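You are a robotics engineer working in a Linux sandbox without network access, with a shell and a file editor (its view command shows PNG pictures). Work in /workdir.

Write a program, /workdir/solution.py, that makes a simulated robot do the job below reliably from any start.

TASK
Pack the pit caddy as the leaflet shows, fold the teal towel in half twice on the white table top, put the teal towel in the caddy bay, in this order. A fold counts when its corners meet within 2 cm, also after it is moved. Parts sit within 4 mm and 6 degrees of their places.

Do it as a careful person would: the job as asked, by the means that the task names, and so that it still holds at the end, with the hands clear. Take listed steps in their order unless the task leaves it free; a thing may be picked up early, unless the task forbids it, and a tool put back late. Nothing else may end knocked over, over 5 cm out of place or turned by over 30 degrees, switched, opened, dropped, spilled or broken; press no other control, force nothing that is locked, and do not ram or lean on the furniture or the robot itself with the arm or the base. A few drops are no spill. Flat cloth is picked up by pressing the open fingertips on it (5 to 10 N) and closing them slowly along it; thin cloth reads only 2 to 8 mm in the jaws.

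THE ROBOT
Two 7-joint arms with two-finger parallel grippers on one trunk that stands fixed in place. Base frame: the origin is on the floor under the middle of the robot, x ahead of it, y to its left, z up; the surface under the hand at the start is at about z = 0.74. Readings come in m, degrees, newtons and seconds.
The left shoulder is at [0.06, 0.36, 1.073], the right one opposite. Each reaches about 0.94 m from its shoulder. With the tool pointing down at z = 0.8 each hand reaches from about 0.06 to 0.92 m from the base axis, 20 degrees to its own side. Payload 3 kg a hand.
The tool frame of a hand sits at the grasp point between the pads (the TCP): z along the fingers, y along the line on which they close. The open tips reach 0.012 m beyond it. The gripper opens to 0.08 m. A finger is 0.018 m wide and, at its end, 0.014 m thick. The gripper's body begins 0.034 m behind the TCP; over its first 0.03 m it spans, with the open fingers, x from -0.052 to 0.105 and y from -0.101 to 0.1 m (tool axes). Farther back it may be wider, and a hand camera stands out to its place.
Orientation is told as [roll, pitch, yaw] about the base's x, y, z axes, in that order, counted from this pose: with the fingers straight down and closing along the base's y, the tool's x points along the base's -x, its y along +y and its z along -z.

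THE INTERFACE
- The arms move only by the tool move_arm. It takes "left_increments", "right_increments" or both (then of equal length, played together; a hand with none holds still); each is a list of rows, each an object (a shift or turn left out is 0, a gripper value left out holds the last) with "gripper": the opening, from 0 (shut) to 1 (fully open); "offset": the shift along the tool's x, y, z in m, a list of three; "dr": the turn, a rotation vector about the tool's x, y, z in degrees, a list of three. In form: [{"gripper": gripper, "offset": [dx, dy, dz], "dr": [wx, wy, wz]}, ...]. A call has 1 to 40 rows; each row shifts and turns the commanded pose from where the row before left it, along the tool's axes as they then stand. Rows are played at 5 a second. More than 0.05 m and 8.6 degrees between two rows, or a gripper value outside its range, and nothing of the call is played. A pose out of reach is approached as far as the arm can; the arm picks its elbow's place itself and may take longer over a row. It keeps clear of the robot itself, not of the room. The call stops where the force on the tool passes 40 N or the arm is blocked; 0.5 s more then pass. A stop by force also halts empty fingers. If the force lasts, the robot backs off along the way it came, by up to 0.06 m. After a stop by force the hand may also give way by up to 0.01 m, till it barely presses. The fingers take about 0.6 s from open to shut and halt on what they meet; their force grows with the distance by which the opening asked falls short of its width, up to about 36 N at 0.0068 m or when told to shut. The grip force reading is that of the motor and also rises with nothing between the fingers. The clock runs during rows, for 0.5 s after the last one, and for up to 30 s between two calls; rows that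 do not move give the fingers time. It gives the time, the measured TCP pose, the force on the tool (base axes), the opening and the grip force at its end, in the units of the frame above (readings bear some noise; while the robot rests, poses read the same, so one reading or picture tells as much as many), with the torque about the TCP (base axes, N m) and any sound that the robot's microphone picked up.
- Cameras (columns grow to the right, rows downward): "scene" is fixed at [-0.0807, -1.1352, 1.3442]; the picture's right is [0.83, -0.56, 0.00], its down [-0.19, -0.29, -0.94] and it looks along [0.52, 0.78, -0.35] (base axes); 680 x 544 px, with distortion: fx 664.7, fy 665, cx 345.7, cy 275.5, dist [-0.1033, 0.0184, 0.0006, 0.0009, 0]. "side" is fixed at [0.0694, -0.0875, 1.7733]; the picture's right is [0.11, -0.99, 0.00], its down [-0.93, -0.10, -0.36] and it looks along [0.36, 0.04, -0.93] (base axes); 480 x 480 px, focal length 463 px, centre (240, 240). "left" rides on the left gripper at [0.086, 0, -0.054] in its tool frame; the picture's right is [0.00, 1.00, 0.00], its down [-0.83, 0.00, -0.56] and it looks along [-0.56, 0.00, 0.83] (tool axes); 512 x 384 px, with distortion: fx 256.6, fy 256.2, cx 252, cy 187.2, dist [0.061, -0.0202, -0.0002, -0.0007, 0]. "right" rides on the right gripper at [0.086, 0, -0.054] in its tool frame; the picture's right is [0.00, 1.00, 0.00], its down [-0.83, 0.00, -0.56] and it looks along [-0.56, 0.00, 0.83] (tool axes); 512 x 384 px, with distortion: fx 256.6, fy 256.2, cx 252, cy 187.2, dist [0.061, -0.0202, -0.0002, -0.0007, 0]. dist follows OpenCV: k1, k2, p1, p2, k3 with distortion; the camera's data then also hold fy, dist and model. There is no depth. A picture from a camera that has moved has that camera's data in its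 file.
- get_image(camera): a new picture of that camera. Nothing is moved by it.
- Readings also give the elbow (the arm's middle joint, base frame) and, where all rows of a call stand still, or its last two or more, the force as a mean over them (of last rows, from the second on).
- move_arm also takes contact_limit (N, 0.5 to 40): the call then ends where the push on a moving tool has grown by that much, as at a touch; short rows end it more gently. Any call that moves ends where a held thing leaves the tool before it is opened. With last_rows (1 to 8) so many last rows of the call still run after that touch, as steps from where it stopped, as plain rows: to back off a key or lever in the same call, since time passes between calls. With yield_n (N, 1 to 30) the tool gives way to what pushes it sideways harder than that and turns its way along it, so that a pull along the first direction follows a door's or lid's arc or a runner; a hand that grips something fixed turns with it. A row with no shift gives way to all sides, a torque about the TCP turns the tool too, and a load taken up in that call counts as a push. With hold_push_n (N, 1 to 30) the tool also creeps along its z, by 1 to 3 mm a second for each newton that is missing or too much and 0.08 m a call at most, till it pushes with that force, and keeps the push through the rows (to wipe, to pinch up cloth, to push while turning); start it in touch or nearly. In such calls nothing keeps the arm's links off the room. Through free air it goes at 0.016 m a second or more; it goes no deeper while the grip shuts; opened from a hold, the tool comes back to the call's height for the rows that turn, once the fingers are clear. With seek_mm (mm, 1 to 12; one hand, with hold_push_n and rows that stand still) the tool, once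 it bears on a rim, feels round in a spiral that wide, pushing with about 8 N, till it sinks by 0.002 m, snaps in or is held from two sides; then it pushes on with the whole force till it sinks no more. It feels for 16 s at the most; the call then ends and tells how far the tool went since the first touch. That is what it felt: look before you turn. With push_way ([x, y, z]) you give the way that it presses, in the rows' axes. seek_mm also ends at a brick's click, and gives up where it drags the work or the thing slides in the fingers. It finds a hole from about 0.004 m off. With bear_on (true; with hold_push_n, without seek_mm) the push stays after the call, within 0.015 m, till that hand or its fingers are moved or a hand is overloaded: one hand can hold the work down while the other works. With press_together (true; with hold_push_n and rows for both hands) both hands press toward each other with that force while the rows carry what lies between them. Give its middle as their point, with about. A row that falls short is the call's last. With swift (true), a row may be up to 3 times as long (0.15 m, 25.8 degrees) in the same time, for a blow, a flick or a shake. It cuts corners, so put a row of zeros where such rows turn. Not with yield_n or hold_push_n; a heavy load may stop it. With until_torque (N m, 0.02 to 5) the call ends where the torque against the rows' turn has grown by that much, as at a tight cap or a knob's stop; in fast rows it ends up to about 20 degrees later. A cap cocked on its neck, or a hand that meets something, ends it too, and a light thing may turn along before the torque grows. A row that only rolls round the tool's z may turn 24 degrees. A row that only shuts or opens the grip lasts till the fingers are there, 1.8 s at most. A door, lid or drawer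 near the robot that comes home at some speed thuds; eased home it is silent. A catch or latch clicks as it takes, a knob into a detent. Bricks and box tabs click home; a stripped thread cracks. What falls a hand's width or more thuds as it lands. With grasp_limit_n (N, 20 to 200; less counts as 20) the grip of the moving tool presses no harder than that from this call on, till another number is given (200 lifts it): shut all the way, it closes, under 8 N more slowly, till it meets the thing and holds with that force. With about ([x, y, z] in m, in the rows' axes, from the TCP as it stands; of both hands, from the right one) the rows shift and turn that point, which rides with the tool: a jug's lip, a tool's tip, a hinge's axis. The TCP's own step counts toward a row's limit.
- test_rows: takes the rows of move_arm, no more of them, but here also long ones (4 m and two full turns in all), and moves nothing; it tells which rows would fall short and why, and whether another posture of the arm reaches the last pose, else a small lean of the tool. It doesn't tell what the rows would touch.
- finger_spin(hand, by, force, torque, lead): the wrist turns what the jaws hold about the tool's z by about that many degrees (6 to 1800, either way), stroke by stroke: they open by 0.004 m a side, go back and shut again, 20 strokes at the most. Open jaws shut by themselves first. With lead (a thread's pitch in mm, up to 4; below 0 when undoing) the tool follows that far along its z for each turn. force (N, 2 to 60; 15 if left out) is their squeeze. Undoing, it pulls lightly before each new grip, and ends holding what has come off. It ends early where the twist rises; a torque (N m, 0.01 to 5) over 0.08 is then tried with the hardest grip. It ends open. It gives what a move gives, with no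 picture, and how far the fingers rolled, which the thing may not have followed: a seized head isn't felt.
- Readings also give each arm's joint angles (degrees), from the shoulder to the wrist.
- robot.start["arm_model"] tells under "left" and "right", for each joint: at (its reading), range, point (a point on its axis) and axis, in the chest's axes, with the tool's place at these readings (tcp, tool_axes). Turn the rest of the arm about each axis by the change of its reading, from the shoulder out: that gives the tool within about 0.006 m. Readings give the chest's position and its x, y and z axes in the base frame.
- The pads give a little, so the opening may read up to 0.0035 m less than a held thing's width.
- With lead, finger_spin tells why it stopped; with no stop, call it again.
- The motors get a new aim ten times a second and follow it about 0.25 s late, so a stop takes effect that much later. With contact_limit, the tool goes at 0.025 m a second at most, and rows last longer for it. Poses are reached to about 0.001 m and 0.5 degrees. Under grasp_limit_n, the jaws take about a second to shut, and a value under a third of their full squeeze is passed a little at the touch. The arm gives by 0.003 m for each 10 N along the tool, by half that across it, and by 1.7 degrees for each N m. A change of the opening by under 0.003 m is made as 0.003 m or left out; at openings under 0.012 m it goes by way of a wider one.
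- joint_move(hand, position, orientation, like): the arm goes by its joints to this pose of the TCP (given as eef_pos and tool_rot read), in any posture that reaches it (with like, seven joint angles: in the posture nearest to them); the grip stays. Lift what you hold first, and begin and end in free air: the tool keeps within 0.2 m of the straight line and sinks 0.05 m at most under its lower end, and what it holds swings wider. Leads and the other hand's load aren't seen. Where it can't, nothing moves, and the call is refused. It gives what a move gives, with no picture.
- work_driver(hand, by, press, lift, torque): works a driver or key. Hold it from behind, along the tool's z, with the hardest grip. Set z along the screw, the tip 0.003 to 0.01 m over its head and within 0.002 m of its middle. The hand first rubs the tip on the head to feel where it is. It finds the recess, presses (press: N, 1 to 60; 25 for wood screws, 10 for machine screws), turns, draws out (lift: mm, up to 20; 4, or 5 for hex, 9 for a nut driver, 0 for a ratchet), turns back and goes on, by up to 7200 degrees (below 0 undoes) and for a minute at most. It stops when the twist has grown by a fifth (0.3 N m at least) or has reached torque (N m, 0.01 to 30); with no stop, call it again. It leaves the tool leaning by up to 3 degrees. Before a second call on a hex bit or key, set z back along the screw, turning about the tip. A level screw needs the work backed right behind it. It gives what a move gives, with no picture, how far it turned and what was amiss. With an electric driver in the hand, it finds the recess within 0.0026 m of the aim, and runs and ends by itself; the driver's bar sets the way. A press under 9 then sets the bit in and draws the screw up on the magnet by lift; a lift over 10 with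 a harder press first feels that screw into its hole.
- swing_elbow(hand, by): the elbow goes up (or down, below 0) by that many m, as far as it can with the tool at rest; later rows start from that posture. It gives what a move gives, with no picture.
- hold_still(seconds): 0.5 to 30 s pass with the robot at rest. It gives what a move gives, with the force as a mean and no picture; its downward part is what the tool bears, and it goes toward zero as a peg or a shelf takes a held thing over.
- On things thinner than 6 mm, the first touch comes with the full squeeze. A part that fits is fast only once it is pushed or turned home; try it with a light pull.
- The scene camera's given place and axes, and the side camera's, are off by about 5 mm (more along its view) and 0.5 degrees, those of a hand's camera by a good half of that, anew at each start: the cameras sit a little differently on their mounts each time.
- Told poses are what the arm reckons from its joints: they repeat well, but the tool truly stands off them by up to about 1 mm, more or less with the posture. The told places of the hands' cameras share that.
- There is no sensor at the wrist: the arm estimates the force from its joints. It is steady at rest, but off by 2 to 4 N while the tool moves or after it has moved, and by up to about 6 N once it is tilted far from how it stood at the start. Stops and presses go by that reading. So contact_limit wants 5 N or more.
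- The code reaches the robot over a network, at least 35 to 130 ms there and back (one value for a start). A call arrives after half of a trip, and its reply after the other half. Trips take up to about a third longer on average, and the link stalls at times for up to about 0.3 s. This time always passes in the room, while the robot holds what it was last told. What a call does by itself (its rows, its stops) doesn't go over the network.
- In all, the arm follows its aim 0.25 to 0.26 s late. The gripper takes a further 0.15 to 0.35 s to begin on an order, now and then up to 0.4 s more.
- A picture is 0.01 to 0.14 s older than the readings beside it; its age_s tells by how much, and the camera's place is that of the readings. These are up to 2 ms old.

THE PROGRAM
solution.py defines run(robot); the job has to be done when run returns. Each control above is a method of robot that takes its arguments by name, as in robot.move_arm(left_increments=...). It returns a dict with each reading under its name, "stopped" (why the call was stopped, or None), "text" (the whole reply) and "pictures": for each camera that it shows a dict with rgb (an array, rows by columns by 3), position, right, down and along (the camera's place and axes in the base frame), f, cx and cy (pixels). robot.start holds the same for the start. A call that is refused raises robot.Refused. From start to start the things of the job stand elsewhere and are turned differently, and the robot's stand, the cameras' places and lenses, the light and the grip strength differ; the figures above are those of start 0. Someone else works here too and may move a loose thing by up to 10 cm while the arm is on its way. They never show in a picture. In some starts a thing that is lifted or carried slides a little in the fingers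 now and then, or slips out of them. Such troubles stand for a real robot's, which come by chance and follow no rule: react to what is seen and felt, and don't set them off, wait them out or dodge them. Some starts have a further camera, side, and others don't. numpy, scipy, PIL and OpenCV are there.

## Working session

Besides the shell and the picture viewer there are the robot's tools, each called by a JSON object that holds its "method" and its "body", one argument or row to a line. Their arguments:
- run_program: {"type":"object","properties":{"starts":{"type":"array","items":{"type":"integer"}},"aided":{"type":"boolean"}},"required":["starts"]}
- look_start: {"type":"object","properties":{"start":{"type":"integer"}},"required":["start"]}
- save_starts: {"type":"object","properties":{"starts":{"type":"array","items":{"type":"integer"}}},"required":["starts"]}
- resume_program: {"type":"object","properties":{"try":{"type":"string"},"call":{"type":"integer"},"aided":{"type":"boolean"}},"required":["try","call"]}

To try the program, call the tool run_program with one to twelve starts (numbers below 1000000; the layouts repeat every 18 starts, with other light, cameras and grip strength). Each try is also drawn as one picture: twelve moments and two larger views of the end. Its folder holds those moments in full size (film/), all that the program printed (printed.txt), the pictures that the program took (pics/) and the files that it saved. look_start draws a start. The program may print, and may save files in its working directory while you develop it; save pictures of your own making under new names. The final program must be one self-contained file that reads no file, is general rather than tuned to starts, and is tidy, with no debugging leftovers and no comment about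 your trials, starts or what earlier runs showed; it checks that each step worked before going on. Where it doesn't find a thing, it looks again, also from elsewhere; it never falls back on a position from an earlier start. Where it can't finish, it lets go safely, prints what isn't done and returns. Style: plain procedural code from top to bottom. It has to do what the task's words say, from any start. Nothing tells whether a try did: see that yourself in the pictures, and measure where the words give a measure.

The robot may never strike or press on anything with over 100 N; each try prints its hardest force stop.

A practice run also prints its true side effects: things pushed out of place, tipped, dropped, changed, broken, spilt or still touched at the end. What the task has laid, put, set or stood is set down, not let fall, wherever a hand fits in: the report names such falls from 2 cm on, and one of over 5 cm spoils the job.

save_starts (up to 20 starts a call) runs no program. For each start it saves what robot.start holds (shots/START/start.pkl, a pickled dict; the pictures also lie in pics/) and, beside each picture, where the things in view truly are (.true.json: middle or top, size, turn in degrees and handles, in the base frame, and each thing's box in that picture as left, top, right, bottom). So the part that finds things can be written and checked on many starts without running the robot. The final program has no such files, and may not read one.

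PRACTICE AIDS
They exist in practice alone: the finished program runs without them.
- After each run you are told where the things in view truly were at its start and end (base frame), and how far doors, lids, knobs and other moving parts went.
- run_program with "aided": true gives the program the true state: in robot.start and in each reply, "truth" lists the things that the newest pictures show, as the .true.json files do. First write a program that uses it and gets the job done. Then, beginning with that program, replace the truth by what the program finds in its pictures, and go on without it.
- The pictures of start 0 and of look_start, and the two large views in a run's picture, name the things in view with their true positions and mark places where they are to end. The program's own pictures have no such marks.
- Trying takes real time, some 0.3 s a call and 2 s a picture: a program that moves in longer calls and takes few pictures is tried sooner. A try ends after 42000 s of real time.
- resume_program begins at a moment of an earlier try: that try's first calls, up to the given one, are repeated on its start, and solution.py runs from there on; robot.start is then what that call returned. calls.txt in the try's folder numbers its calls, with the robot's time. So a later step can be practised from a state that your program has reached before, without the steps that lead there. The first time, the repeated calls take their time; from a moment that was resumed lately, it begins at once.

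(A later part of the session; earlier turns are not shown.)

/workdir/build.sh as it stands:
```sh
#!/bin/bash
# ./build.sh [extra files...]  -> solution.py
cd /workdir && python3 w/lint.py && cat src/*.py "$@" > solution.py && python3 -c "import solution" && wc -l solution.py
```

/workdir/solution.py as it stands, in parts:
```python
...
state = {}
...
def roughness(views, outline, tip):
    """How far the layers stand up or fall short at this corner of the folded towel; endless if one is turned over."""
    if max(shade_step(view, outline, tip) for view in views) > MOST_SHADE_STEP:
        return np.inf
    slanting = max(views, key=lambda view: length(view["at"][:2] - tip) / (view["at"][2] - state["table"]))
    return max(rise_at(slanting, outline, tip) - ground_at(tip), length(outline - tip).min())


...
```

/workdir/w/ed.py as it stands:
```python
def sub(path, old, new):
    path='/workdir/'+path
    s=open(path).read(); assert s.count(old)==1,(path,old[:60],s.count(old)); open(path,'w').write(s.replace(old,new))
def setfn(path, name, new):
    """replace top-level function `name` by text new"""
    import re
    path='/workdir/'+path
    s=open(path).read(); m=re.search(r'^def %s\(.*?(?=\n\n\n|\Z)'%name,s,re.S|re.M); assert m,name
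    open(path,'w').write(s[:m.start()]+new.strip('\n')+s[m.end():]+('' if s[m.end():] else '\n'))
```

```bash
cd /workdir && grep -n -A3 'def span' src/*.py; awk 'length>120 {print FILENAME":"FNR": "$0}' src/*.py; cat src/y_run.py; grep -n MOST_SECONDS src/*.py; sed -n 196,330p src/j_fold.py
```

```text
src/d_world.py:38:def span(low, high, gap):
src/d_world.py-39-    return np.linspace(low, high, int(np.ceil((high - low) / gap)) + 1)
src/d_world.py-40-
src/d_world.py-41-
--
src/g_pack.py:21:def span_of(grip):
src/g_pack.py-22-    """How wide the part is between the open fingers, which is more than its width if it lies askew."""
src/g_pack.py-23-    points = part_cloud(grip)
src/g_pack.py-24-    between = (np.abs(points[:, 0]) < 0.012) & (np.abs(points[:, 2]) < 0.011)
src/j_fold.py:201:         rough = [(tip - tips.mean(axis=0)) @ state["way"] < 0 and roughness(views, outline, tip) > 0.0102 for tip in tips]


def run(robot):
    state.update(aim={}, pose={}, width={}, mount={}, table=0.74, walls=np.ones(2), caddy=None, seats=make_seats(),
                 parts=[], failed=[], heaps={}, folds=0, way=np.zeros(2), spans=[], dice=np.random.default_rng(0))
    note(robot.start)
    try:
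        first_looks(robot)
        pack_caddy(robot)
        pack_towel(robot)
        check_caddy(robot)
    except Unfinished as trouble:
        print("Not done:", trouble)
    except robot.Refused as refusal:
        print("Not done: the job broke off because the robot refused a move:", refusal)
        give_up(robot)
    if state["caddy"] is not None:
        park(robot)
src/j_fold.py:14:MOST_SECONDS = 7200
src/j_fold.py:215:    while state["reply"]["t"] < MOST_SECONDS:

def smooth_towel(robot, views, outline):
    """Strokes the corners that may be curled if the towel lies flat or is folded once; returns how it looks then."""
    if state["folds"] == 1 and loop_of(outline, state["way"], *STRIP):
        tips, lacks = rectangle_of(outline)[0], np.zeros(4)
        rough = [(tip - tips.mean(axis=0)) @ state["way"] < 0 and roughness(views, outline, tip) > 0.0102 for tip in tips]
    elif flat_hem(outline, 0.02):
        tips, lacks = tips_of(outline)
        rough = (lacks > 0.005) | ((tips - tips.mean(axis=0)) @ state["way"] > 0)
    else:
        return views, outline
    sides = unit(np.roll(tips, -1, axis=0) - tips)
    for k in sorted(np.flatnonzero(rough), key=lambda k: tips[k, 1]):
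        smooth_corner(robot, tips[k], unit(sides[k - 1] - sides[k]), np.clip(2 * lacks[k] + 0.018, 0.07, 0.13))
    return see_towel(robot) if any(rough) else (views, outline)


def fold_towel(robot):
    """Spreads the towel till it lies flat and folds it twice, starting anew whenever a fold isn't neat."""
    while state["reply"]["t"] < MOST_SECONDS:
        views, outline = smooth_towel(robot, *see_towel(robot))
        strip, hem = state["folds"] == 1 and neat_strip(views, outline), flat_hem(outline, 0.0145)
        if not (strip and fold_across(robot, *strip) or hem and fold_along(robot, *hem)):
            corners = [corner for ends in free_hems(outline, state["way"]) for corner in hem_corners(outline, ends)]
            hands, spacing, flaps = lift_towel(robot, outline, corners + corners_of(outline, views))
            if hands:
                lay_flat(robot, hands, spacing, flaps)
        if state["folds"] == 2:
            return
    raise Unfinished("the towel could not be folded neatly and put in the bay")


# ---------------------------------------------------------------- putting the towel away

def see_packet(robot):
    """Looks straight down at the folded towel and the caddy; returns the view and the towel's outline, if it shows."""
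    stand_back(robot)
    x, y = state["towel"]
    for ahead in (0.055, 0.11):
        place = np.r_[max(x + ahead, 0.42), (2 * y + state["caddy"][1]) / 3, state["table"] + SAFE_HEIGHT]
        view = look_from(robot, "left", np.r_[place, 0, 25, 0])
        outline = towel_outline([view], *work_area(), height=0.004)
        if outline is not None and follow_caddy(view):
            state["towel"] = centre_of(outline)
            break
    return view, outline


def draw_packet(robot, loop, outward, course, last_step):
    """Scoops up the packet's fold and draws it along a course of places in the caddy's frame and heights.

    Most of the packet stays on what it lies on, which keeps the layers together.
    """
    spots = np.array([in_caddy(spot)[:2] for spot in course[:, :2]])
    yaws = segment(wrap(heading(outward) - 90), state["caddy"][2], len(course) + 1)[1:]

    def way_for(loop, pitch, roll=SCOOP_ROLLS[0]):
        scoop = fingertips_down(loop + outward * (0.0095 - SCOOP_OPENING / 2), wrap(heading(outward) - 90), pitch)
        scoop += [0, 0, ground_at(loop) + np.radians(roll) * (SCOOP_OPENING / 2 + FINGERTIP[2]), -roll, 0, 0]
        return np.vstack([scoop, fingertips_down(spots, yaws, pitch) + course[:, 2:] * np.eye(6)[2]])

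    cloud = obstacles()
    pitches = sorted((-15, 12, 20), key=lambda pitch: max(effort({"left": way_for(loop, pitch)}), 0.5))
    for lean in product(pitches, SCOOP_ROLLS):
        way = way_for(loop, *lean)
        if free_hands(way, cloud, SCOOP_OPENING, 0.002) and in_reach(robot, {"left": [raised(way[0], 0.12), *way]}):
            break
    else:
        return False
    if hop(robot, {"left": raised(way[0], 0.12)}, opening=SCOOP_OPENING):
        return False
    loop = edge_near(look(robot, "left"), loop, outward)
    if loop is None:
        return False
    way = way_for(loop, *lean)
    done = nip(robot, {"left": way[0]}, -outward) and has_cloth("left", 4)
    if done:
        way[0] = raised(state["aim"]["left"], 0.01)
        rising, sinking = np.array_split(way, 2)
        done = not (go(robot, "left", *rising, step=0.012) or go(robot, "left", *sinking, step=last_step))
        state["way"] = direction(state["aim"]["left"][5] + 90)
    done = done and has_cloth("left")
    leave_cloth(robot, ["left"], 0.026)
    return done


def packet_corner(outline):
    """Where the towel's four corners lie on each other, and the way outward there."""
    corners = rectangle_of(outline)[0]
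    k = (corners @ (state["hems"] * left_of(state["way"]) - state["way"])).argmax()
    return corners[k], unit(corners[k] - corners[k - 2])


def corners_meet(robot, view, outline):
    """Looks at the packet's four corners also from near, with the left hand as low as it is free."""
    (tip, outward), cloud, views = packet_corner(outline), obstacles(), [view]
    for height, inside in product(span(0.065, 0.165, 0.025), (0.124, 0.08)):
        place = tip - inside * outward
        pose = np.r_[place, state["table"] + height, 0, 0, wrist_yaw("left", place, heading(outward))[0]]
        way = [at_height(state["aim"]["left"], 0.2), at_height(pose, 0.2), pose]
        if free_hands([pose, raised(pose, 0.04)], cloud, 0.08) and in_reach(robot, {"left": way}):
            go(robot, "left", *way, opening=0.08)
            views.append(look(robot, "left"))
            go(robot, "left", way[1])
            break
    return roughness(views, outline, tip) < PACKET_ROUGHNESS


def stow_course(grip, lined_up):
    """The course on which the packet is drawn up to the bay's end, or from there over the wall into the bay."""
    if lined_up:
        over = np.array([[-0.165, 0.07], [-0.14, 0.085], [-0.10, 0.10], [-0.04, 0.11], [0.02, 0.11], [0.06, 0.07],
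                         [0.086, 0.018]])
        return np.c_[np.full(len(over), BAY[0]), over][over[:, 0] > min(grip[1] + 0.015, 0.08)]
    goal = np.r_[GATE[0], max(GATE[1] - 0.02, grip[1] + 0.05)]
    return np.c_[goal - np.outer([1.3, 0.5, 0], unit(goal - grip)) * DRAW_LIFT, [DRAW_LIFT, 0.65 * DRAW_LIFT, 0.014]]


def stow_towel(robot):
    """Draws the packet up to the bay's end and then into it, looking at it after each step; False if it isn't neat."""
    lined_up, strokes = False, 0
    for _ in range(11):
        view, outline = see_packet(robot)
        packet = outline is not None and loop_of(outline, state["way"], *PACKET)
        if not packet:
            break
        in_bay = (np.abs(caddy_spots(outline) - BAY) < BAY_HALF + 0.002).all()
        course = stow_course(caddy_spots(packet[0] - 0.02 * packet[1]), lined_up)
        if (lined_up or in_bay) and not corners_meet(robot, view, outline):
            if in_bay or strokes == 2:
                break
            smooth_corner(robot, *packet_corner(outline), 0.07)
            strokes += 1
        elif in_bay:
            return True
```

```bash
cd /workdir/w && cat > p44.py <<'E'
from ed import *
sub('src/j_fold.py','''        rough = [(tip - tips.mean(axis=0)) @ state["way"] < 0 and roughness(views, outline, tip) > 0.0102 for tip in tips]
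''','''        loose = (tips - tips.mean(axis=0)) @ state["way"] < 0
        rough = [loose[k] and roughness(views, outline, tip) > 0.0102 for k, tip in enumerate(tips)]
''')
sub('src/j_fold.py','MOST_SECONDS = 7200','MOST_SECONDS = 5400')
E
python3 p44.py && cd .. && ./build.sh && cd w && python3 t43.py 2>&1 | tail -3; sed -n 330,400p ../src/j_fold.py; grep -n 'print(' ../solution.py
```

```text
dup []
undefined set() shadow set()
unused [] long lines 0
2461 solution.py
corners_meet True 0.0
stow_towel True 0.2
176
        elif in_bay:
            return True
        elif draw_packet(robot, *packet, course, 0.012 if lined_up else 0.003):
            state["towel"], lined_up = state["aim"]["left"][:2] - 0.08 * state["way"], True
    return False


def pack_towel(robot):
    chart_table(robot)
    fold_towel(robot)
    while not stow_towel(robot):
        fold_towel(robot)
2456:        print("Not done:", trouble)
2458:        print("Not done: the job broke off because the robot refused a move:", refusal)
```

{"method": "run_program", "body": {
  "starts": [126,127,128,129,130,131,132,133,134,135,136,137],
  "aided": false
}}

```text
start 126: the program ran to its end; ended at 5216 s after 3080 calls; force stops 0; side effects: none; picture: runs/107_start126/film.png
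truly, at the start (base frame, m): white dish wheel middle [0.401, -0.104, 0.752], turned -163.0 degrees; white dish wheel middle [0.381, -0.009, 0.752], turned -73.0 degrees; white dish wheel middle [0.522, -0.069, 0.752], turned 60.0 degrees; white dish wheel middle [0.614, -0.023, 0.752], turned -75.0 degrees; red oil bottle middle [0.305, -0.12, 0.784], turned 99.0 degrees; yellow oil bottle middle [0.663, 0.083, 0.784], turned 179.0 degrees; green oil bottle middle [0.4, -0.232, 0.784], turned -148.0 degrees; purple oil bottle middle [0.53, -0.155, 0.784], turned -168.0 degrees; short race pack middle [0.52, -0.224, 0.788], turned -136.0 degrees; short race pack middle [0.629, -0.112, 0.788], turned -123.0 degrees; teal towel middle [0.697, -0.257, 0.759], its own corners [[0.663, -0.213, 0.744], [0.61, -0.301, 0.741], [0.785, -0.3, 0.741], [0.756, -0.135, 0.741]], 24% lying open; white table top top [0.6, -0.25, 0.74], turned -90.0 degrees; caddy bay top [0.408, 0.18, 0.744], turned -90.0 degrees; pit caddy middle [0.46, 0.18, 0.799], turned -90.0 degrees; leaflet middle [0.795, 0.13, 0.873], turned -88.0 degrees; yellow club t-shirt middle [0.475, -0.608, 0.776], its own corners (two of the hem, then the upper outer ends) [[0.396, -0.607, 0.742], [0.468, -0.597, 0.742], [0.522, -0.7, 0.741], [0.42, -0.525, 0.741]], the middle of its top edge [0.556, -0.62, 0.745], 19% lying open
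truly, at the end (base frame, m): white dish wheel middle [0.552, 0.268, 0.806], turned 147.0 degrees; white dish wheel middle [0.553, 0.269, 0.756], turned -123.0 degrees; white dish wheel middle [0.552, 0.268, 0.781], turned -170.0 degrees; white dish wheel middle [0.553, 0.267, 0.831], turned 16.0 degrees; red oil bottle middle [0.526, 0.208, 0.788], turned 39.0 degrees; yellow oil bottle middle [0.578, 0.209, 0.788], turned 119.0 degrees; green oil bottle middle [0.527, 0.078, 0.788], turned -118.0 degrees; purple oil bottle middle [0.579, 0.079, 0.788], turned 163.0 degrees; short race pack middle [0.553, 0.122, 0.792], turned 90.0 degrees; short race pack middle [0.553, 0.164, 0.792], turned -90.0 degrees; teal towel middle [0.408, 0.178, 0.748], its own corners [[0.468, 0.081, 0.746], [0.465, 0.085, 0.745], [0.47, 0.081, 0.753], [0.469, 0.082, 0.751]], 27% lying open; white table top top [0.6, -0.25, 0.74], turned -90.0 degrees; caddy bay top [0.407, 0.18, 0.744], turned -90.0 degrees; yellow club t-shirt middle [0.475, -0.608, 0.776], its own corners (two of the hem, then the upper outer ends) [[0.396, -0.607, 0.742], [0.468, -0.597, 0.742], [0.522, -0.7, 0.741], [0.42, -0.525, 0.741]], the middle of its top edge [0.556, -0.62, 0.745], 19% lying open; pit caddy middle [0.459, 0.18, 0.799], turned -90.0 degrees

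start 127: the program ran to its end; ended at 1088 s after 769 calls; force stops 1, the hardest at 40 N; side effects: none; picture: runs/107_start127/film.png
truly, at the start (base frame, m): white dish wheel middle [0.515, -0.218, 0.752], turned -180.0 degrees; white dish wheel middle [0.469, -0.124, 0.752], turned 89.0 degrees; white dish wheel middle [0.521, -0.01, 0.752], turned -90.0 degrees; white dish wheel middle [0.652, -0.022, 0.752], turned -81.0 degrees; red oil bottle middle [0.382, -0.054, 0.784], turned -61.0 degrees; yellow oil bottle middle [0.382, -0.173, 0.784], turned -147.0 degrees; green oil bottle middle [0.448, 0.005, 0.784], turned -86.0 degrees; purple oil bottle middle [0.561, -0.124, 0.784], turned -164.0 degrees; short race pack middle [0.573, -0.071, 0.788], turned -86.0 degrees; short race pack middle [0.631, -0.129, 0.788], turned -75.0 degrees; teal towel middle [0.695, -0.261, 0.761], its own corners [[0.682, -0.237, 0.748], [0.612, -0.302, 0.741], [0.819, -0.304, 0.741], [0.729, -0.177, 0.741]], 24% lying open; white table top top [0.6, -0.25, 0.74], turned -90.0 degrees; caddy bay top [0.408, 0.18, 0.744], turned -90.0 degrees; leaflet middle [0.811, 0.11, 0.873], turned -89.0 degrees; pit caddy middle [0.46, 0.18, 0.799], turned -90.0 degrees; yellow club t-shirt middle [0.475, -0.608, 0.776], its own corners (two of the hem, then the upper outer ends) [[0.396, -0.607, 0.742], [0.468, -0.597, 0.742], [0.522, -0.7, 0.741], [0.42, -0.525, 0.741]], the middle of its top edge [0.556, -0.62, 0.745], 19% lying open
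truly, at the end (base frame, m): white dish wheel middle [0.549, 0.268, 0.756], turned -126.0 degrees; white dish wheel middle [0.549, 0.268, 0.831], turned -59.0 degrees; white dish wheel middle [0.549, 0.268, 0.781], turned -79.0 degrees; white dish wheel middle [0.549, 0.267, 0.806], turned -62.0 degrees; red oil bottle middle [0.524, 0.208, 0.788], turned -121.0 degrees; yellow oil bottle middle [0.576, 0.209, 0.788], turned 154.0 degrees; green oil bottle middle [0.526, 0.078, 0.788], turned -56.0 degrees; purple oil bottle middle [0.578, 0.079, 0.788], turned 167.0 degrees; short race pack middle [0.551, 0.164, 0.792], turned -89.0 degrees; short race pack middle [0.551, 0.122, 0.792], turned -89.0 degrees; teal towel middle [0.407, 0.178, 0.748], its own corners [[0.473, 0.083, 0.745], [0.473, 0.092, 0.748], [0.474, 0.091, 0.745], [0.466, 0.085, 0.746]], 26% lying open; white table top top [0.6, -0.25, 0.74], turned -90.0 degrees; caddy bay top [0.405, 0.178, 0.744], turned -89.0 degrees; yellow club t-shirt middle [0.475, -0.608, 0.776], its own corners (two of the hem, then the upper outer ends) [[0.396, -0.607, 0.742], [0.468, -0.597, 0.742], [0.522, -0.7, 0.741], [0.42, -0.525, 0.741]], the middle of its top edge [0.556, -0.62, 0.745], 19% lying open; pit caddy middle [0.457, 0.179, 0.799], turned -89.0 degrees

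start 128: the program ran to its end; ended at 3972 s after 2376 calls; force stops 0; side effects: none; picture: runs/107_start128/film.png
truly, at the start (base frame, m): white dish wheel middle [0.253, -0.037, 0.752], turned -6.0 degrees; white dish wheel middle [0.348, 0.006, 0.752], turned -29.0 degrees; white dish wheel middle [0.458, 0.005, 0.752], turned -83.0 degrees; white dish wheel middle [0.624, -0.046, 0.752], turned -88.0 degrees; red oil bottle middle [0.318, -0.192, 0.784], turned 82.0 degrees; yellow oil bottle middle [0.515, -0.079, 0.784], turned -96.0 degrees; green oil bottle middle [0.353, -0.1, 0.784], turned -170.0 degrees; purple oil bottle middle [0.503, -0.134, 0.784], turned -153.0 degrees; short race pack middle [0.44, -0.071, 0.788], turned -86.0 degrees; short race pack middle [0.593, -0.113, 0.788], turned -96.0 degrees; teal towel middle [0.676, -0.183, 0.762], its own corners [[0.639, -0.149, 0.741], [0.561, -0.23, 0.743], [0.774, -0.243, 0.741], [0.74, -0.051, 0.741]], 28% lying open; white table top top [0.55, -0.2, 0.74], turned -90.0 degrees; caddy bay top [0.358, 0.23, 0.744], turned -90.0 degrees; leaflet middle [0.717, 0.21, 0.873], turned -90.0 degrees; pit caddy middle [0.41, 0.23, 0.799], turned -90.0 degrees; yellow club t-shirt middle [0.425, -0.558, 0.776], its own corners (two of the hem, then the upper outer ends) [[0.346, -0.558, 0.742], [0.417, -0.547, 0.742], [0.472, -0.65, 0.741], [0.37, -0.475, 0.741]], the middle of its top edge [0.506, -0.57, 0.745], 19% lying open
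truly, at the end (base frame, m): white dish wheel middle [0.502, 0.318, 0.781], turned 65.0 degrees; white dish wheel middle [0.502, 0.318, 0.806], turned 161.0 degrees; white dish wheel middle [0.502, 0.318, 0.756], turned 127.0 degrees; white dish wheel middle [0.502, 0.318, 0.831], turned -26.0 degrees; red oil bottle middle [0.476, 0.258, 0.788], turned 22.0 degrees; yellow oil bottle middle [0.528, 0.258, 0.788], turned -96.0 degrees; green oil bottle middle [0.477, 0.128, 0.788], turned -140.0 degrees; purple oil bottle middle [0.528, 0.128, 0.788], turned 178.0 degrees; short race pack middle [0.502, 0.172, 0.792], turned -90.0 degrees; short race pack middle [0.502, 0.214, 0.792], turned -90.0 degrees; teal towel middle [0.363, 0.229, 0.748], its own corners [[0.431, 0.144, 0.745], [0.413, 0.154, 0.746], [0.436, 0.136, 0.746], [0.437, 0.142, 0.757]], 26% lying open; white table top top [0.55, -0.2, 0.74], turned -90.0 degrees; caddy bay top [0.356, 0.23, 0.744], turned -90.0 degrees; yellow club t-shirt middle [0.425, -0.558, 0.776], its own corners (two of the hem, then the upper outer ends) [[0.346, -0.558, 0.742], [0.417, -0.547, 0.742], [0.472, -0.65, 0.741], [0.37, -0.475, 0.741]], the middle of its top edge [0.506, -0.57, 0.745], 19% lying open; pit caddy middle [0.408, 0.23, 0.799], turned -90.0 degrees; leaflet middle [0.717, 0.21, 0.873], turned -90.0 degrees

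start 129: the program ran to its end; ended at 1858 s after 1104 calls; force stops 2, the hardest at 61 N; side effects: none; picture: runs/107_start129/film.png
truly, at the start (base frame, m): white dish wheel middle [0.324, 0.259, 0.752], turned 71.0 degrees; white dish wheel middle [0.341, 0.036, 0.752], turned -105.0 degrees; white dish wheel middle [0.495, 0.265, 0.752], turned -89.0 degrees; white dish wheel middle [0.536, 0.076, 0.752], turned 88.0 degrees; red oil bottle middle [0.393, 0.187, 0.784], turned -41.0 degrees; yellow oil bottle middle [0.658, 0.223, 0.784], turned -70.0 degrees; green oil bottle middle [0.428, 0.277, 0.784], turned 68.0 degrees; purple oil bottle middle [0.583, 0.223, 0.784], turned -142.0 degrees; short race pack middle [0.647, 0.335, 0.788], turned -14.0 degrees; short race pack middle [0.46, 0.141, 0.788], turned -29.0 degrees; teal towel middle [0.721, 0.013, 0.76], its own corners [[0.698, 0.044, 0.741], [0.654, -0.048, 0.741], [0.838, -0.044, 0.741], [0.827, 0.133, 0.741]], 29% lying open; white table top top [0.6, 0.05, 0.74], turned -90.0 degrees; caddy bay top [0.408, 0.48, 0.744], turned -90.0 degrees; pit caddy middle [0.46, 0.48, 0.799], turned -90.0 degrees
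truly, at the end (base frame, m): white dish wheel middle [0.552, 0.571, 0.831], turned 104.0 degrees; white dish wheel middle [0.553, 0.571, 0.781], turned -142.0 degrees; white dish wheel middle [0.552, 0.571, 0.806], turned -118.0 degrees; white dish wheel middle [0.552, 0.571, 0.756], turned 110.0 degrees; red oil bottle middle [0.527, 0.51, 0.788], turned 23.0 degrees; yellow oil bottle middle [0.579, 0.511, 0.788], turned -132.0 degrees; green oil bottle middle [0.527, 0.38, 0.788], turned 99.0 degrees; purple oil bottle middle [0.579, 0.381, 0.788], turned -171.0 degrees; short race pack middle [0.553, 0.466, 0.792], turned -90.0 degrees; short race pack middle [0.553, 0.425, 0.792], turned -90.0 degrees; teal towel middle [0.398, 0.485, 0.748], its own corners [[0.334, 0.388, 0.758], [0.334, 0.389, 0.756], [0.334, 0.39, 0.749], [0.333, 0.395, 0.745]], 25% lying open; white table top top [0.6, 0.05, 0.74], turned -90.0 degrees; caddy bay top [0.407, 0.482, 0.744], turned -90.0 degrees; folded yellow club t-shirt middle [0.455, -0.585, 0.771], turned -89.0 degrees; pit caddy middle [0.459, 0.482, 0.799], turned -90.0 degrees; folded yellow club t-shirt middle [0.465, -0.581, 0.75], turned -91.0 degrees

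start 130: the program ran to its end; ended at 3506 s after 2091 calls; force stops 0; side effects: none; picture: runs/107_start130/film.png
truly, at the start (base frame, m): white dish wheel middle [0.347, -0.02, 0.752], turned -97.0 degrees; white dish wheel middle [0.487, -0.239, 0.752], turned 129.0 degrees; white dish wheel middle [0.332, -0.153, 0.752], turned -160.0 degrees; white dish wheel middle [0.64, -0.014, 0.752], turned -97.0 degrees; red oil bottle middle [0.31, -0.278, 0.784], turned -51.0 degrees; yellow oil bottle middle [0.508, -0.072, 0.784], turned -110.0 degrees; green oil bottle middle [0.584, -0.165, 0.784], turned 45.0 degrees; purple oil bottle middle [0.422, -0.038, 0.784], turned -125.0 degrees; short race pack middle [0.51, -0.151, 0.788], turned -51.0 degrees; short race pack middle [0.611, -0.101, 0.788], turned -67.0 degrees; teal towel middle [0.688, -0.259, 0.761], its own corners [[0.653, -0.229, 0.745], [0.602, -0.322, 0.741], [0.797, -0.298, 0.741], [0.754, -0.135, 0.741]], 24% lying open; white table top top [0.6, -0.25, 0.74], turned -90.0 degrees; caddy bay top [0.408, 0.18, 0.744], turned -90.0 degrees; leaflet middle [0.795, 0.109, 0.873], turned -87.0 degrees; pit caddy middle [0.46, 0.18, 0.799], turned -90.0 degrees; yellow club t-shirt middle [0.475, -0.608, 0.776], its own corners (two of the hem, then the upper outer ends) [[0.396, -0.607, 0.742], [0.468, -0.597, 0.742], [0.522, -0.7, 0.741], [0.42, -0.525, 0.741]], the middle of its top edge [0.556, -0.62, 0.745], 19% lying open
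truly, at the end (base frame, m): white dish wheel middle [0.554, 0.269, 0.756], turned -47.0 degrees; white dish wheel middle [0.553, 0.269, 0.806], turned -71.0 degrees; white dish wheel middle [0.553, 0.268, 0.781], turned 151.0 degrees; white dish wheel middle [0.553, 0.269, 0.831], turned 2.0 degrees; red oil bottle middle [0.527, 0.208, 0.788], turned -110.0 degrees; yellow oil bottle middle [0.579, 0.209, 0.788], turned -170.0 degrees; green oil bottle middle [0.527, 0.079, 0.788], turned 74.0 degrees; purple oil bottle middle [0.579, 0.078, 0.788], turned -154.0 degrees; short race pack middle [0.553, 0.122, 0.792], turned -90.0 degrees; short race pack middle [0.553, 0.165, 0.792], turned -90.0 degrees; teal towel middle [0.412, 0.183, 0.748], its own corners [[0.48, 0.099, 0.746], [0.473, 0.087, 0.745], [0.479, 0.086, 0.751], [0.478, 0.088, 0.753]], 26% lying open; white table top top [0.6, -0.25, 0.74], turned -90.0 degrees; caddy bay top [0.407, 0.181, 0.744], turned -90.0 degrees; yellow club t-shirt middle [0.475, -0.608, 0.776], its own corners (two of the hem, then the upper outer ends) [[0.396, -0.607, 0.742], [0.468, -0.597, 0.742], [0.522, -0.7, 0.741], [0.42, -0.525, 0.741]], the middle of its top edge [0.556, -0.62, 0.745], 19% lying open; pit caddy middle [0.459, 0.181, 0.799], turned -90.0 degrees

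start 131: the program ran to its end; ended at 2981 s after 1732 calls; force stops 3, the hardest at 56 N; side effects: none; picture: runs/107_start131/film.png
truly, at the start (base frame, m): white dish wheel middle [0.367, -0.01, 0.752], turned 130.0 degrees; white dish wheel middle [0.511, -0.106, 0.752], turned 11.0 degrees; white dish wheel middle [0.484, -0.005, 0.752], turned -86.0 degrees; white dish wheel middle [0.61, -0.01, 0.752], turned -99.0 degrees; red oil bottle middle [0.33, -0.081, 0.784], turned -6.0 degrees; yellow oil bottle middle [0.411, -0.24, 0.784], turned -91.0 degrees; green oil bottle middle [0.385, -0.092, 0.784], turned 16.0 degrees; purple oil bottle middle [0.41, -0.149, 0.784], turned -67.0 degrees; short race pack middle [0.598, -0.155, 0.788], turned -149.0 degrees; short race pack middle [0.639, -0.087, 0.788], turned -100.0 degrees; teal towel middle [0.742, -0.288, 0.76], its own corners [[0.724, -0.264, 0.749], [0.644, -0.312, 0.741], [0.836, -0.367, 0.741], [0.815, -0.204, 0.742]], 23% lying open; white table top top [0.6, -0.25, 0.74], turned -90.0 degrees; caddy bay top [0.408, 0.18, 0.744], turned -90.0 degrees; leaflet middle [0.805, 0.114, 0.873], turned -91.0 degrees; pit caddy middle [0.46, 0.18, 0.799], turned -90.0 degrees; yellow club t-shirt middle [0.475, -0.608, 0.776], its own corners (two of the hem, then the upper outer ends) [[0.396, -0.607, 0.742], [0.468, -0.597, 0.742], [0.522, -0.7, 0.741], [0.42, -0.525, 0.741]], the middle of its top edge [0.556, -0.62, 0.745], 19% lying open
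truly, at the end (base frame, m): white dish wheel middle [0.551, 0.27, 0.806], turned -65.0 degrees; white dish wheel middle [0.551, 0.27, 0.781], turned 159.0 degrees; white dish wheel middle [0.551, 0.27, 0.756], turned -76.0 degrees; white dish wheel middle [0.551, 0.27, 0.831], turned -73.0 degrees; red oil bottle middle [0.526, 0.21, 0.788], turned -76.0 degrees; yellow oil bottle middle [0.579, 0.21, 0.788], turned -150.0 degrees; green oil bottle middle [0.527, 0.079, 0.788], turned 47.0 degrees; purple oil bottle middle [0.579, 0.08, 0.788], turned -99.0 degrees; short race pack middle [0.552, 0.123, 0.792], turned 90.0 degrees; short race pack middle [0.552, 0.166, 0.792], turned -90.0 degrees; teal towel middle [0.408, 0.181, 0.748], its own corners [[0.474, 0.094, 0.745], [0.466, 0.085, 0.745], [0.474, 0.084, 0.747], [0.473, 0.088, 0.749]], 26% lying open; white table top top [0.6, -0.25, 0.74], turned -90.0 degrees; caddy bay top [0.406, 0.181, 0.744], turned -90.0 degrees; yellow club t-shirt middle [0.476, -0.611, 0.775], its own corners (two of the hem, then the upper outer ends) [[0.396, -0.607, 0.742], [0.468, -0.597, 0.742], [0.522, -0.7, 0.741], [0.42, -0.525, 0.741]], the middle of its top edge [0.556, -0.62, 0.745], 19% lying open; pit caddy middle [0.458, 0.181, 0.799], turned -90.0 degrees

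start 132: the program ran to its end; ended at 2046 s after 1226 calls; force stops 0; side effects: none; picture: runs/107_start132/film.png
truly, at the start (base frame, m): white dish wheel middle [0.278, 0.251, 0.752], turned -173.0 degrees; white dish wheel middle [0.381, 0.017, 0.752], turned -110.0 degrees; white dish wheel middle [0.485, 0.247, 0.752], turned -66.0 degrees; white dish wheel middle [0.587, 0.241, 0.752], turned 130.0 degrees; red oil bottle middle [0.556, 0.166, 0.784], turned -55.0 degrees; yellow oil bottle middle [0.313, 0.175, 0.784], turned -91.0 degrees; green oil bottle middle [0.271, 0.078, 0.784], turned -43.0 degrees; purple oil bottle middle [0.408, 0.255, 0.784], turned 175.0 degrees; short race pack middle [0.418, 0.138, 0.788], turned 116.0 degrees; short race pack middle [0.495, 0.117, 0.788], turned 79.0 degrees; teal towel middle [0.688, 0.024, 0.763], its own corners [[0.676, 0.066, 0.75], [0.6, -0.009, 0.741], [0.793, -0.041, 0.741], [0.768, 0.109, 0.749]], 22% lying open; white table top top [0.55, 0.0, 0.74], turned -90.0 degrees; caddy bay top [0.358, 0.43, 0.744], turned -90.0 degrees; pit caddy middle [0.41, 0.43, 0.799], turned -90.0 degrees; leaflet middle [0.759, 0.371, 0.873], turned -88.0 degrees
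truly, at the end (base frame, m): white dish wheel middle [0.504, 0.519, 0.806], turned 129.0 degrees; white dish wheel middle [0.503, 0.519, 0.756], turned -179.0 degrees; white dish wheel middle [0.503, 0.519, 0.831], turned -133.0 degrees; white dish wheel middle [0.503, 0.519, 0.781], turned 70.0 degrees; red oil bottle middle [0.477, 0.459, 0.788], turned -175.0 degrees; yellow oil bottle middle [0.53, 0.459, 0.788], turned -149.0 degrees; green oil bottle middle [0.477, 0.329, 0.788], turned -72.0 degrees; purple oil bottle middle [0.529, 0.329, 0.788], turned 109.0 degrees; short race pack middle [0.504, 0.415, 0.792], turned 91.0 degrees; short race pack middle [0.504, 0.373, 0.792], turned 90.0 degrees; teal towel middle [0.36, 0.433, 0.748], its own corners [[0.423, 0.344, 0.748], [0.409, 0.354, 0.749], [0.431, 0.34, 0.746], [0.432, 0.348, 0.745]], 26% lying open; white table top top [0.55, 0.0, 0.74], turned -90.0 degrees; caddy bay top [0.357, 0.43, 0.744], turned -90.0 degrees; folded yellow club t-shirt middle [0.405, -0.635, 0.771], turned -89.0 degrees; pit caddy middle [0.409, 0.43, 0.799], turned -90.0 degrees; yellow club t-shirt middle [0.425, -0.358, 0.776], its own corners (two of the hem, then the upper outer ends) [[0.346, -0.357, 0.742], [0.418, -0.347, 0.742], [0.472, -0.45, 0.741], [0.37, -0.275, 0.741]], the middle of its top edge [0.506, -0.37, 0.745], 19% lying open

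start 133: the program ran to its end; ended at 5448 s after 2961 calls; force stops 0; side effects: none; picture: runs/107_start133/film.png
truly, at the start (base frame, m): white dish wheel middle [0.388, -0.04, 0.752], turned -7.0 degrees; white dish wheel middle [0.509, 0.066, 0.752], turned -89.0 degrees; white dish wheel middle [0.515, 0.143, 0.752], turned -90.0 degrees; white dish wheel middle [0.645, 0.116, 0.752], turned -108.0 degrees; red oil bottle middle [0.329, 0.058, 0.784], turned -132.0 degrees; yellow oil bottle middle [0.411, 0.067, 0.784], turned -82.0 degrees; green oil bottle middle [0.318, -0.052, 0.784], turned 125.0 degrees; purple oil bottle middle [0.359, 0.16, 0.784], turned 107.0 degrees; short race pack middle [0.537, -0.004, 0.788], turned -1.0 degrees; short race pack middle [0.632, 0.033, 0.788], turned -63.0 degrees; teal towel middle [0.69, -0.136, 0.759], its own corners [[0.665, -0.106, 0.741], [0.63, -0.191, 0.741], [0.811, -0.177, 0.741], [0.748, -0.001, 0.741]], 27% lying open; white table top top [0.6, -0.1, 0.74], turned -90.0 degrees; caddy bay top [0.408, 0.33, 0.744], turned -90.0 degrees; leaflet middle [0.799, 0.327, 0.873], turned -89.0 degrees; pit caddy middle [0.46, 0.33, 0.799], turned -90.0 degrees; yellow club t-shirt middle [0.475, -0.458, 0.776], its own corners (two of the hem, then the upper outer ends) [[0.396, -0.458, 0.742], [0.467, -0.447, 0.742], [0.522, -0.55, 0.741], [0.42, -0.375, 0.741]], the middle of its top edge [0.556, -0.47, 0.745], 19% lying open
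truly, at the end (base frame, m): white dish wheel middle [0.554, 0.418, 0.781], turned -13.0 degrees; white dish wheel middle [0.554, 0.418, 0.806], turned 91.0 degrees; white dish wheel middle [0.554, 0.418, 0.831], turned 92.0 degrees; white dish wheel middle [0.554, 0.419, 0.756], turned 12.0 degrees; red oil bottle middle [0.528, 0.359, 0.788], turned 162.0 degrees; yellow oil bottle middle [0.58, 0.359, 0.788], turned -140.0 degrees; green oil bottle middle [0.528, 0.228, 0.788], turned 154.0 degrees; purple oil bottle middle [0.58, 0.228, 0.788], turned 64.0 degrees; short race pack middle [0.554, 0.273, 0.792], turned -91.0 degrees; short race pack middle [0.554, 0.314, 0.792], turned -90.0 degrees; teal towel middle [0.602, -0.107, 0.743], its own corners [[0.368, -0.126, 0.741], [0.459, 0.024, 0.744], [0.789, -0.148, 0.748], [0.714, -0.29, 0.768]], 83% lying open; white table top top [0.6, -0.1, 0.74], turned -90.0 degrees; caddy bay top [0.408, 0.33, 0.744], turned -90.0 degrees; yellow club t-shirt middle [0.475, -0.458, 0.776], its own corners (two of the hem, then the upper outer ends) [[0.396, -0.458, 0.742], [0.467, -0.447, 0.742], [0.522, -0.55, 0.741], [0.42, -0.375, 0.741]], the middle of its top edge [0.556, -0.47, 0.745], 19% lying open; pit caddy middle [0.46, 0.33, 0.799], turned -90.0 degrees; folded yellow club t-shirt middle [0.455, -0.735, 0.771], turned -89.0 degrees
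Not done: the towel could not be folded neatly and put in the bay

start 134: the program ran to its end; ended at 5428 s after 2876 calls; force stops 2, the hardest at 40 N; side effects: none; picture: runs/107_start134/film.png
truly, at the start (base frame, m): white dish wheel middle [0.461, 0.114, 0.752], turned 160.0 degrees; white dish wheel middle [0.39, 0.24, 0.752], turned -103.0 degrees; white dish wheel middle [0.491, 0.24, 0.752], turned -93.0 degrees; white dish wheel middle [0.574, 0.243, 0.752], turned -80.0 degrees; red oil bottle middle [0.275, 0.071, 0.784], turned 70.0 degrees; yellow oil bottle middle [0.546, 0.173, 0.784], turned 116.0 degrees; green oil bottle middle [0.47, 0.038, 0.784], turned -141.0 degrees; purple oil bottle middle [0.388, 0.044, 0.784], turned -88.0 degrees; short race pack middle [0.538, 0.063, 0.788], turned 98.0 degrees; short race pack middle [0.593, 0.123, 0.788], turned -83.0 degrees; teal towel middle [0.65, -0.032, 0.761], its own corners [[0.611, 0.019, 0.749], [0.575, -0.091, 0.741], [0.779, -0.059, 0.741], [0.736, 0.092, 0.741]], 27% lying open; white table top top [0.55, 0.0, 0.74], turned -90.0 degrees; caddy bay top [0.358, 0.43, 0.744], turned -90.0 degrees; leaflet middle [0.754, 0.418, 0.873], turned -91.0 degrees; pit caddy middle [0.41, 0.43, 0.799], turned -90.0 degrees; yellow club t-shirt middle [0.425, -0.358, 0.776], its own corners (two of the hem, then the upper outer ends) [[0.346, -0.358, 0.742], [0.417, -0.347, 0.742], [0.472, -0.45, 0.741], [0.37, -0.275, 0.741]], the middle of its top edge [0.506, -0.37, 0.745], 19% lying open
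truly, at the end (base frame, m): white dish wheel middle [0.504, 0.518, 0.831], turned 110.0 degrees; white dish wheel middle [0.503, 0.518, 0.756], turned -103.0 degrees; white dish wheel middle [0.504, 0.518, 0.781], turned -133.0 degrees; white dish wheel middle [0.504, 0.518, 0.806], turned 29.0 degrees; red oil bottle middle [0.477, 0.458, 0.788], turned 130.0 degrees; yellow oil bottle middle [0.529, 0.459, 0.788], turned 56.0 degrees; green oil bottle middle [0.478, 0.328, 0.788], turned -115.0 degrees; purple oil bottle middle [0.53, 0.328, 0.788], turned -118.0 degrees; short race pack middle [0.503, 0.372, 0.792], turned 90.0 degrees; short race pack middle [0.504, 0.414, 0.792], turned -90.0 degrees; teal towel middle [0.526, -0.061, 0.744], its own corners [[0.302, -0.092, 0.741], [0.427, 0.129, 0.741], [0.733, -0.077, 0.748], [0.645, -0.224, 0.747]], 83% lying open; white table top top [0.55, 0.0, 0.74], turned -90.0 degrees; caddy bay top [0.358, 0.43, 0.744], turned -90.0 degrees; folded yellow club t-shirt middle [0.405, -0.635, 0.771], turned -89.0 degrees; pit caddy middle [0.41, 0.43, 0.799], turned -90.0 degrees; yellow club t-shirt middle [0.425, -0.358, 0.776], its own corners (two of the hem, then the upper outer ends) [[0.346, -0.358, 0.742], [0.417, -0.347, 0.742], [0.472, -0.45, 0.741], [0.37, -0.275, 0.741]], the middle of its top edge [0.506, -0.37, 0.745], 19% lying open
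Not done: the towel could not be folded neatly and put in the bay

start 135: the program ran to its end; ended at 867 s after 551 calls; force stops 1, the hardest at 40 N; side effects: none; picture: runs/107_start135/film.png
truly, at the start (base frame, m): white dish wheel middle [0.271, 0.147, 0.752], turned -86.0 degrees; white dish wheel middle [0.394, 0.13, 0.752], turned -109.0 degrees; white dish wheel middle [0.595, 0.062, 0.752], turned -1.0 degrees; white dish wheel middle [0.485, 0.068, 0.752], turned -14.0 degrees; red oil bottle middle [0.324, 0.05, 0.784], turned 107.0 degrees; yellow oil bottle middle [0.343, -0.082, 0.784], turned -135.0 degrees; green oil bottle middle [0.599, 0.227, 0.784], turned -31.0 degrees; purple oil bottle middle [0.398, 0.052, 0.784], turned -70.0 degrees; short race pack middle [0.519, -0.044, 0.788], turned -52.0 degrees; short race pack middle [0.424, -0.026, 0.788], turned -128.0 degrees; teal towel middle [0.687, -0.143, 0.761], its own corners [[0.659, -0.113, 0.741], [0.605, -0.196, 0.743], [0.79, -0.18, 0.741], [0.752, -0.027, 0.754]], 25% lying open; white table top top [0.55, -0.1, 0.74], turned -90.0 degrees; caddy bay top [0.358, 0.33, 0.744], turned -90.0 degrees; pit caddy middle [0.41, 0.33, 0.799], turned -90.0 degrees; leaflet middle [0.736, 0.327, 0.873], turned -90.0 degrees; yellow club t-shirt middle [0.425, -0.458, 0.776], its own corners (two of the hem, then the upper outer ends) [[0.346, -0.458, 0.742], [0.417, -0.447, 0.742], [0.472, -0.55, 0.741], [0.37, -0.375, 0.741]], the middle of its top edge [0.506, -0.47, 0.745], 19% lying open
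truly, at the end (base frame, m): white dish wheel middle [0.504, 0.418, 0.831], turned 3.0 degrees; white dish wheel middle [0.504, 0.418, 0.806], turned -77.0 degrees; white dish wheel middle [0.505, 0.418, 0.781], turned 163.0 degrees; white dish wheel middle [0.505, 0.418, 0.756], turned -143.0 degrees; red oil bottle middle [0.479, 0.358, 0.788], turned 165.0 degrees; yellow oil bottle middle [0.531, 0.358, 0.788], turned 165.0 degrees; green oil bottle middle [0.478, 0.228, 0.788], turned -1.0 degrees; purple oil bottle middle [0.53, 0.228, 0.788], turned -100.0 degrees; short race pack middle [0.504, 0.272, 0.792], turned -90.0 degrees; short race pack middle [0.505, 0.314, 0.792], turned -90.0 degrees; teal towel middle [0.362, 0.332, 0.748], its own corners [[0.425, 0.236, 0.747], [0.425, 0.241, 0.745], [0.429, 0.239, 0.75], [0.428, 0.235, 0.75]], 27% lying open; white table top top [0.55, -0.1, 0.74], turned -90.0 degrees; caddy bay top [0.359, 0.33, 0.744], turned -90.0 degrees; yellow club t-shirt middle [0.425, -0.458, 0.776], its own corners (two of the hem, then the upper outer ends) [[0.346, -0.458, 0.742], [0.417, -0.447, 0.742], [0.472, -0.55, 0.741], [0.37, -0.375, 0.741]], the middle of its top edge [0.506, -0.47, 0.745], 19% lying open; pit caddy middle [0.411, 0.33, 0.799], turned -90.0 degrees; folded yellow club t-shirt middle [0.405, -0.735, 0.771], turned -89.0 degrees

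start 136: the program ran to its end; ended at 964 s after 600 calls; force stops 0; side effects: none; picture: runs/107_start136/film.png
truly, at the start (base frame, m): white dish wheel middle [0.326, 0.119, 0.752], turned -103.0 degrees; white dish wheel middle [0.442, -0.139, 0.752], turned 2.0 degrees; white dish wheel middle [0.556, -0.059, 0.752], turned -6.0 degrees; white dish wheel middle [0.638, 0.138, 0.752], turned -66.0 degrees; red oil bottle middle [0.482, -0.015, 0.784], turned 64.0 degrees; yellow oil bottle middle [0.456, 0.07, 0.784], turned 68.0 degrees; green oil bottle middle [0.485, 0.152, 0.784], turned -163.0 degrees; purple oil bottle middle [0.597, 0.039, 0.784], turned -42.0 degrees; short race pack middle [0.547, 0.119, 0.788], turned 170.0 degrees; short race pack middle [0.672, 0.048, 0.788], turned -74.0 degrees; teal towel middle [0.718, -0.099, 0.758], its own corners [[0.684, -0.073, 0.745], [0.609, -0.164, 0.741], [0.84, -0.164, 0.741], [0.76, -0.012, 0.743]], 29% lying open; white table top top [0.6, -0.1, 0.74], turned -90.0 degrees; caddy bay top [0.408, 0.33, 0.744], turned -90.0 degrees; pit caddy middle [0.46, 0.33, 0.799], turned -90.0 degrees; leaflet middle [0.794, 0.349, 0.873], turned -90.0 degrees
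truly, at the end (base frame, m): white dish wheel middle [0.552, 0.418, 0.756], turned -103.0 degrees; white dish wheel middle [0.552, 0.417, 0.781], turned 82.0 degrees; white dish wheel middle [0.552, 0.417, 0.831], turned -25.0 degrees; white dish wheel middle [0.552, 0.417, 0.806], turned 64.0 degrees; red oil bottle middle [0.526, 0.357, 0.788], turned 124.0 degrees; yellow oil bottle middle [0.579, 0.358, 0.788], turned 8.0 degrees; green oil bottle middle [0.527, 0.228, 0.788], turned -134.0 degrees; purple oil bottle middle [0.579, 0.228, 0.788], turned -71.0 degrees; short race pack middle [0.552, 0.314, 0.792], turned 90.0 degrees; short race pack middle [0.552, 0.272, 0.792], turned -90.0 degrees; teal towel middle [0.41, 0.332, 0.748], its own corners [[0.467, 0.232, 0.746], [0.469, 0.239, 0.745], [0.472, 0.237, 0.748], [0.47, 0.231, 0.746]], 27% lying open; white table top top [0.6, -0.1, 0.74], turned -90.0 degrees; caddy bay top [0.407, 0.329, 0.744], turned -90.0 degrees; yellow club t-shirt middle [0.475, -0.458, 0.776], its own corners (two of the hem, then the upper outer ends) [[0.396, -0.458, 0.742], [0.467, -0.447, 0.742], [0.522, -0.55, 0.741], [0.42, -0.375, 0.741]], the middle of its top edge [0.556, -0.47, 0.745], 19% lying open; pit caddy middle [0.459, 0.33, 0.799], turned -90.0 degrees; folded yellow club t-shirt middle [0.455, -0.735, 0.771], turned -89.0 degrees

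start 137: the program ran to its end; ended at 1537 s after 1032 calls; force stops 0; side effects: none; picture: runs/107_start137/film.png
truly, at the start (base frame, m): white dish wheel middle [0.384, 0.012, 0.752], turned 94.0 degrees; white dish wheel middle [0.437, 0.091, 0.752], turned -93.0 degrees; white dish wheel middle [0.514, 0.101, 0.752], turned -94.0 degrees; white dish wheel middle [0.604, 0.095, 0.752], turned -81.0 degrees; red oil bottle middle [0.31, 0.01, 0.784], turned -149.0 degrees; yellow oil bottle middle [0.504, -0.112, 0.784], turned 153.0 degrees; green oil bottle middle [0.474, 0.025, 0.784], turned -156.0 degrees; purple oil bottle middle [0.457, -0.034, 0.784], turned 149.0 degrees; short race pack middle [0.428, -0.099, 0.788], turned 48.0 degrees; short race pack middle [0.661, 0.0, 0.788], turned 100.0 degrees; teal towel middle [0.662, -0.182, 0.76], its own corners [[0.639, -0.18, 0.743], [0.604, -0.267, 0.741], [0.761, -0.153, 0.741], [0.641, -0.077, 0.741]], 23% lying open; white table top top [0.6, -0.15, 0.74], turned -90.0 degrees; caddy bay top [0.408, 0.28, 0.744], turned -90.0 degrees; pit caddy middle [0.46, 0.28, 0.799], turned -90.0 degrees; leaflet middle [0.794, 0.246, 0.873], turned -89.0 degrees; yellow club t-shirt middle [0.475, -0.508, 0.776], its own corners (two of the hem, then the upper outer ends) [[0.396, -0.507, 0.742], [0.468, -0.497, 0.742], [0.522, -0.6, 0.741], [0.42, -0.425, 0.741]], the middle of its top edge [0.556, -0.52, 0.745], 19% lying open
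truly, at the end (base frame, m): white dish wheel middle [0.555, 0.37, 0.756], turned -145.0 degrees; white dish wheel middle [0.555, 0.37, 0.806], turned 118.0 degrees; white dish wheel middle [0.555, 0.37, 0.831], turned 135.0 degrees; white dish wheel middle [0.555, 0.369, 0.781], turned 69.0 degrees; red oil bottle middle [0.529, 0.31, 0.788], turned 141.0 degrees; yellow oil bottle middle [0.581, 0.309, 0.788], turned 93.0 degrees; green oil bottle middle [0.529, 0.18, 0.788], turned -125.0 degrees; purple oil bottle middle [0.581, 0.18, 0.788], turned 119.0 degrees; short race pack middle [0.555, 0.224, 0.792], turned 91.0 degrees; short race pack middle [0.556, 0.266, 0.792], turned 90.0 degrees; teal towel middle [0.407, 0.285, 0.748], its own corners [[0.468, 0.188, 0.746], [0.468, 0.193, 0.745], [0.475, 0.189, 0.755], [0.472, 0.187, 0.748]], 26% lying open; white table top top [0.6, -0.15, 0.74], turned -90.0 degrees; caddy bay top [0.409, 0.281, 0.744], turned -90.0 degrees; yellow club t-shirt middle [0.475, -0.508, 0.776], its own corners (two of the hem, then the upper outer ends) [[0.396, -0.507, 0.742], [0.468, -0.497, 0.742], [0.522, -0.6, 0.741], [0.42, -0.425, 0.741]], the middle of its top edge [0.556, -0.52, 0.745], 19% lying open; pit caddy middle [0.461, 0.282, 0.799], turned -90.0 degrees; folded yellow club t-shirt middle [0.455, -0.785, 0.771], turned -89.0 degrees
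```

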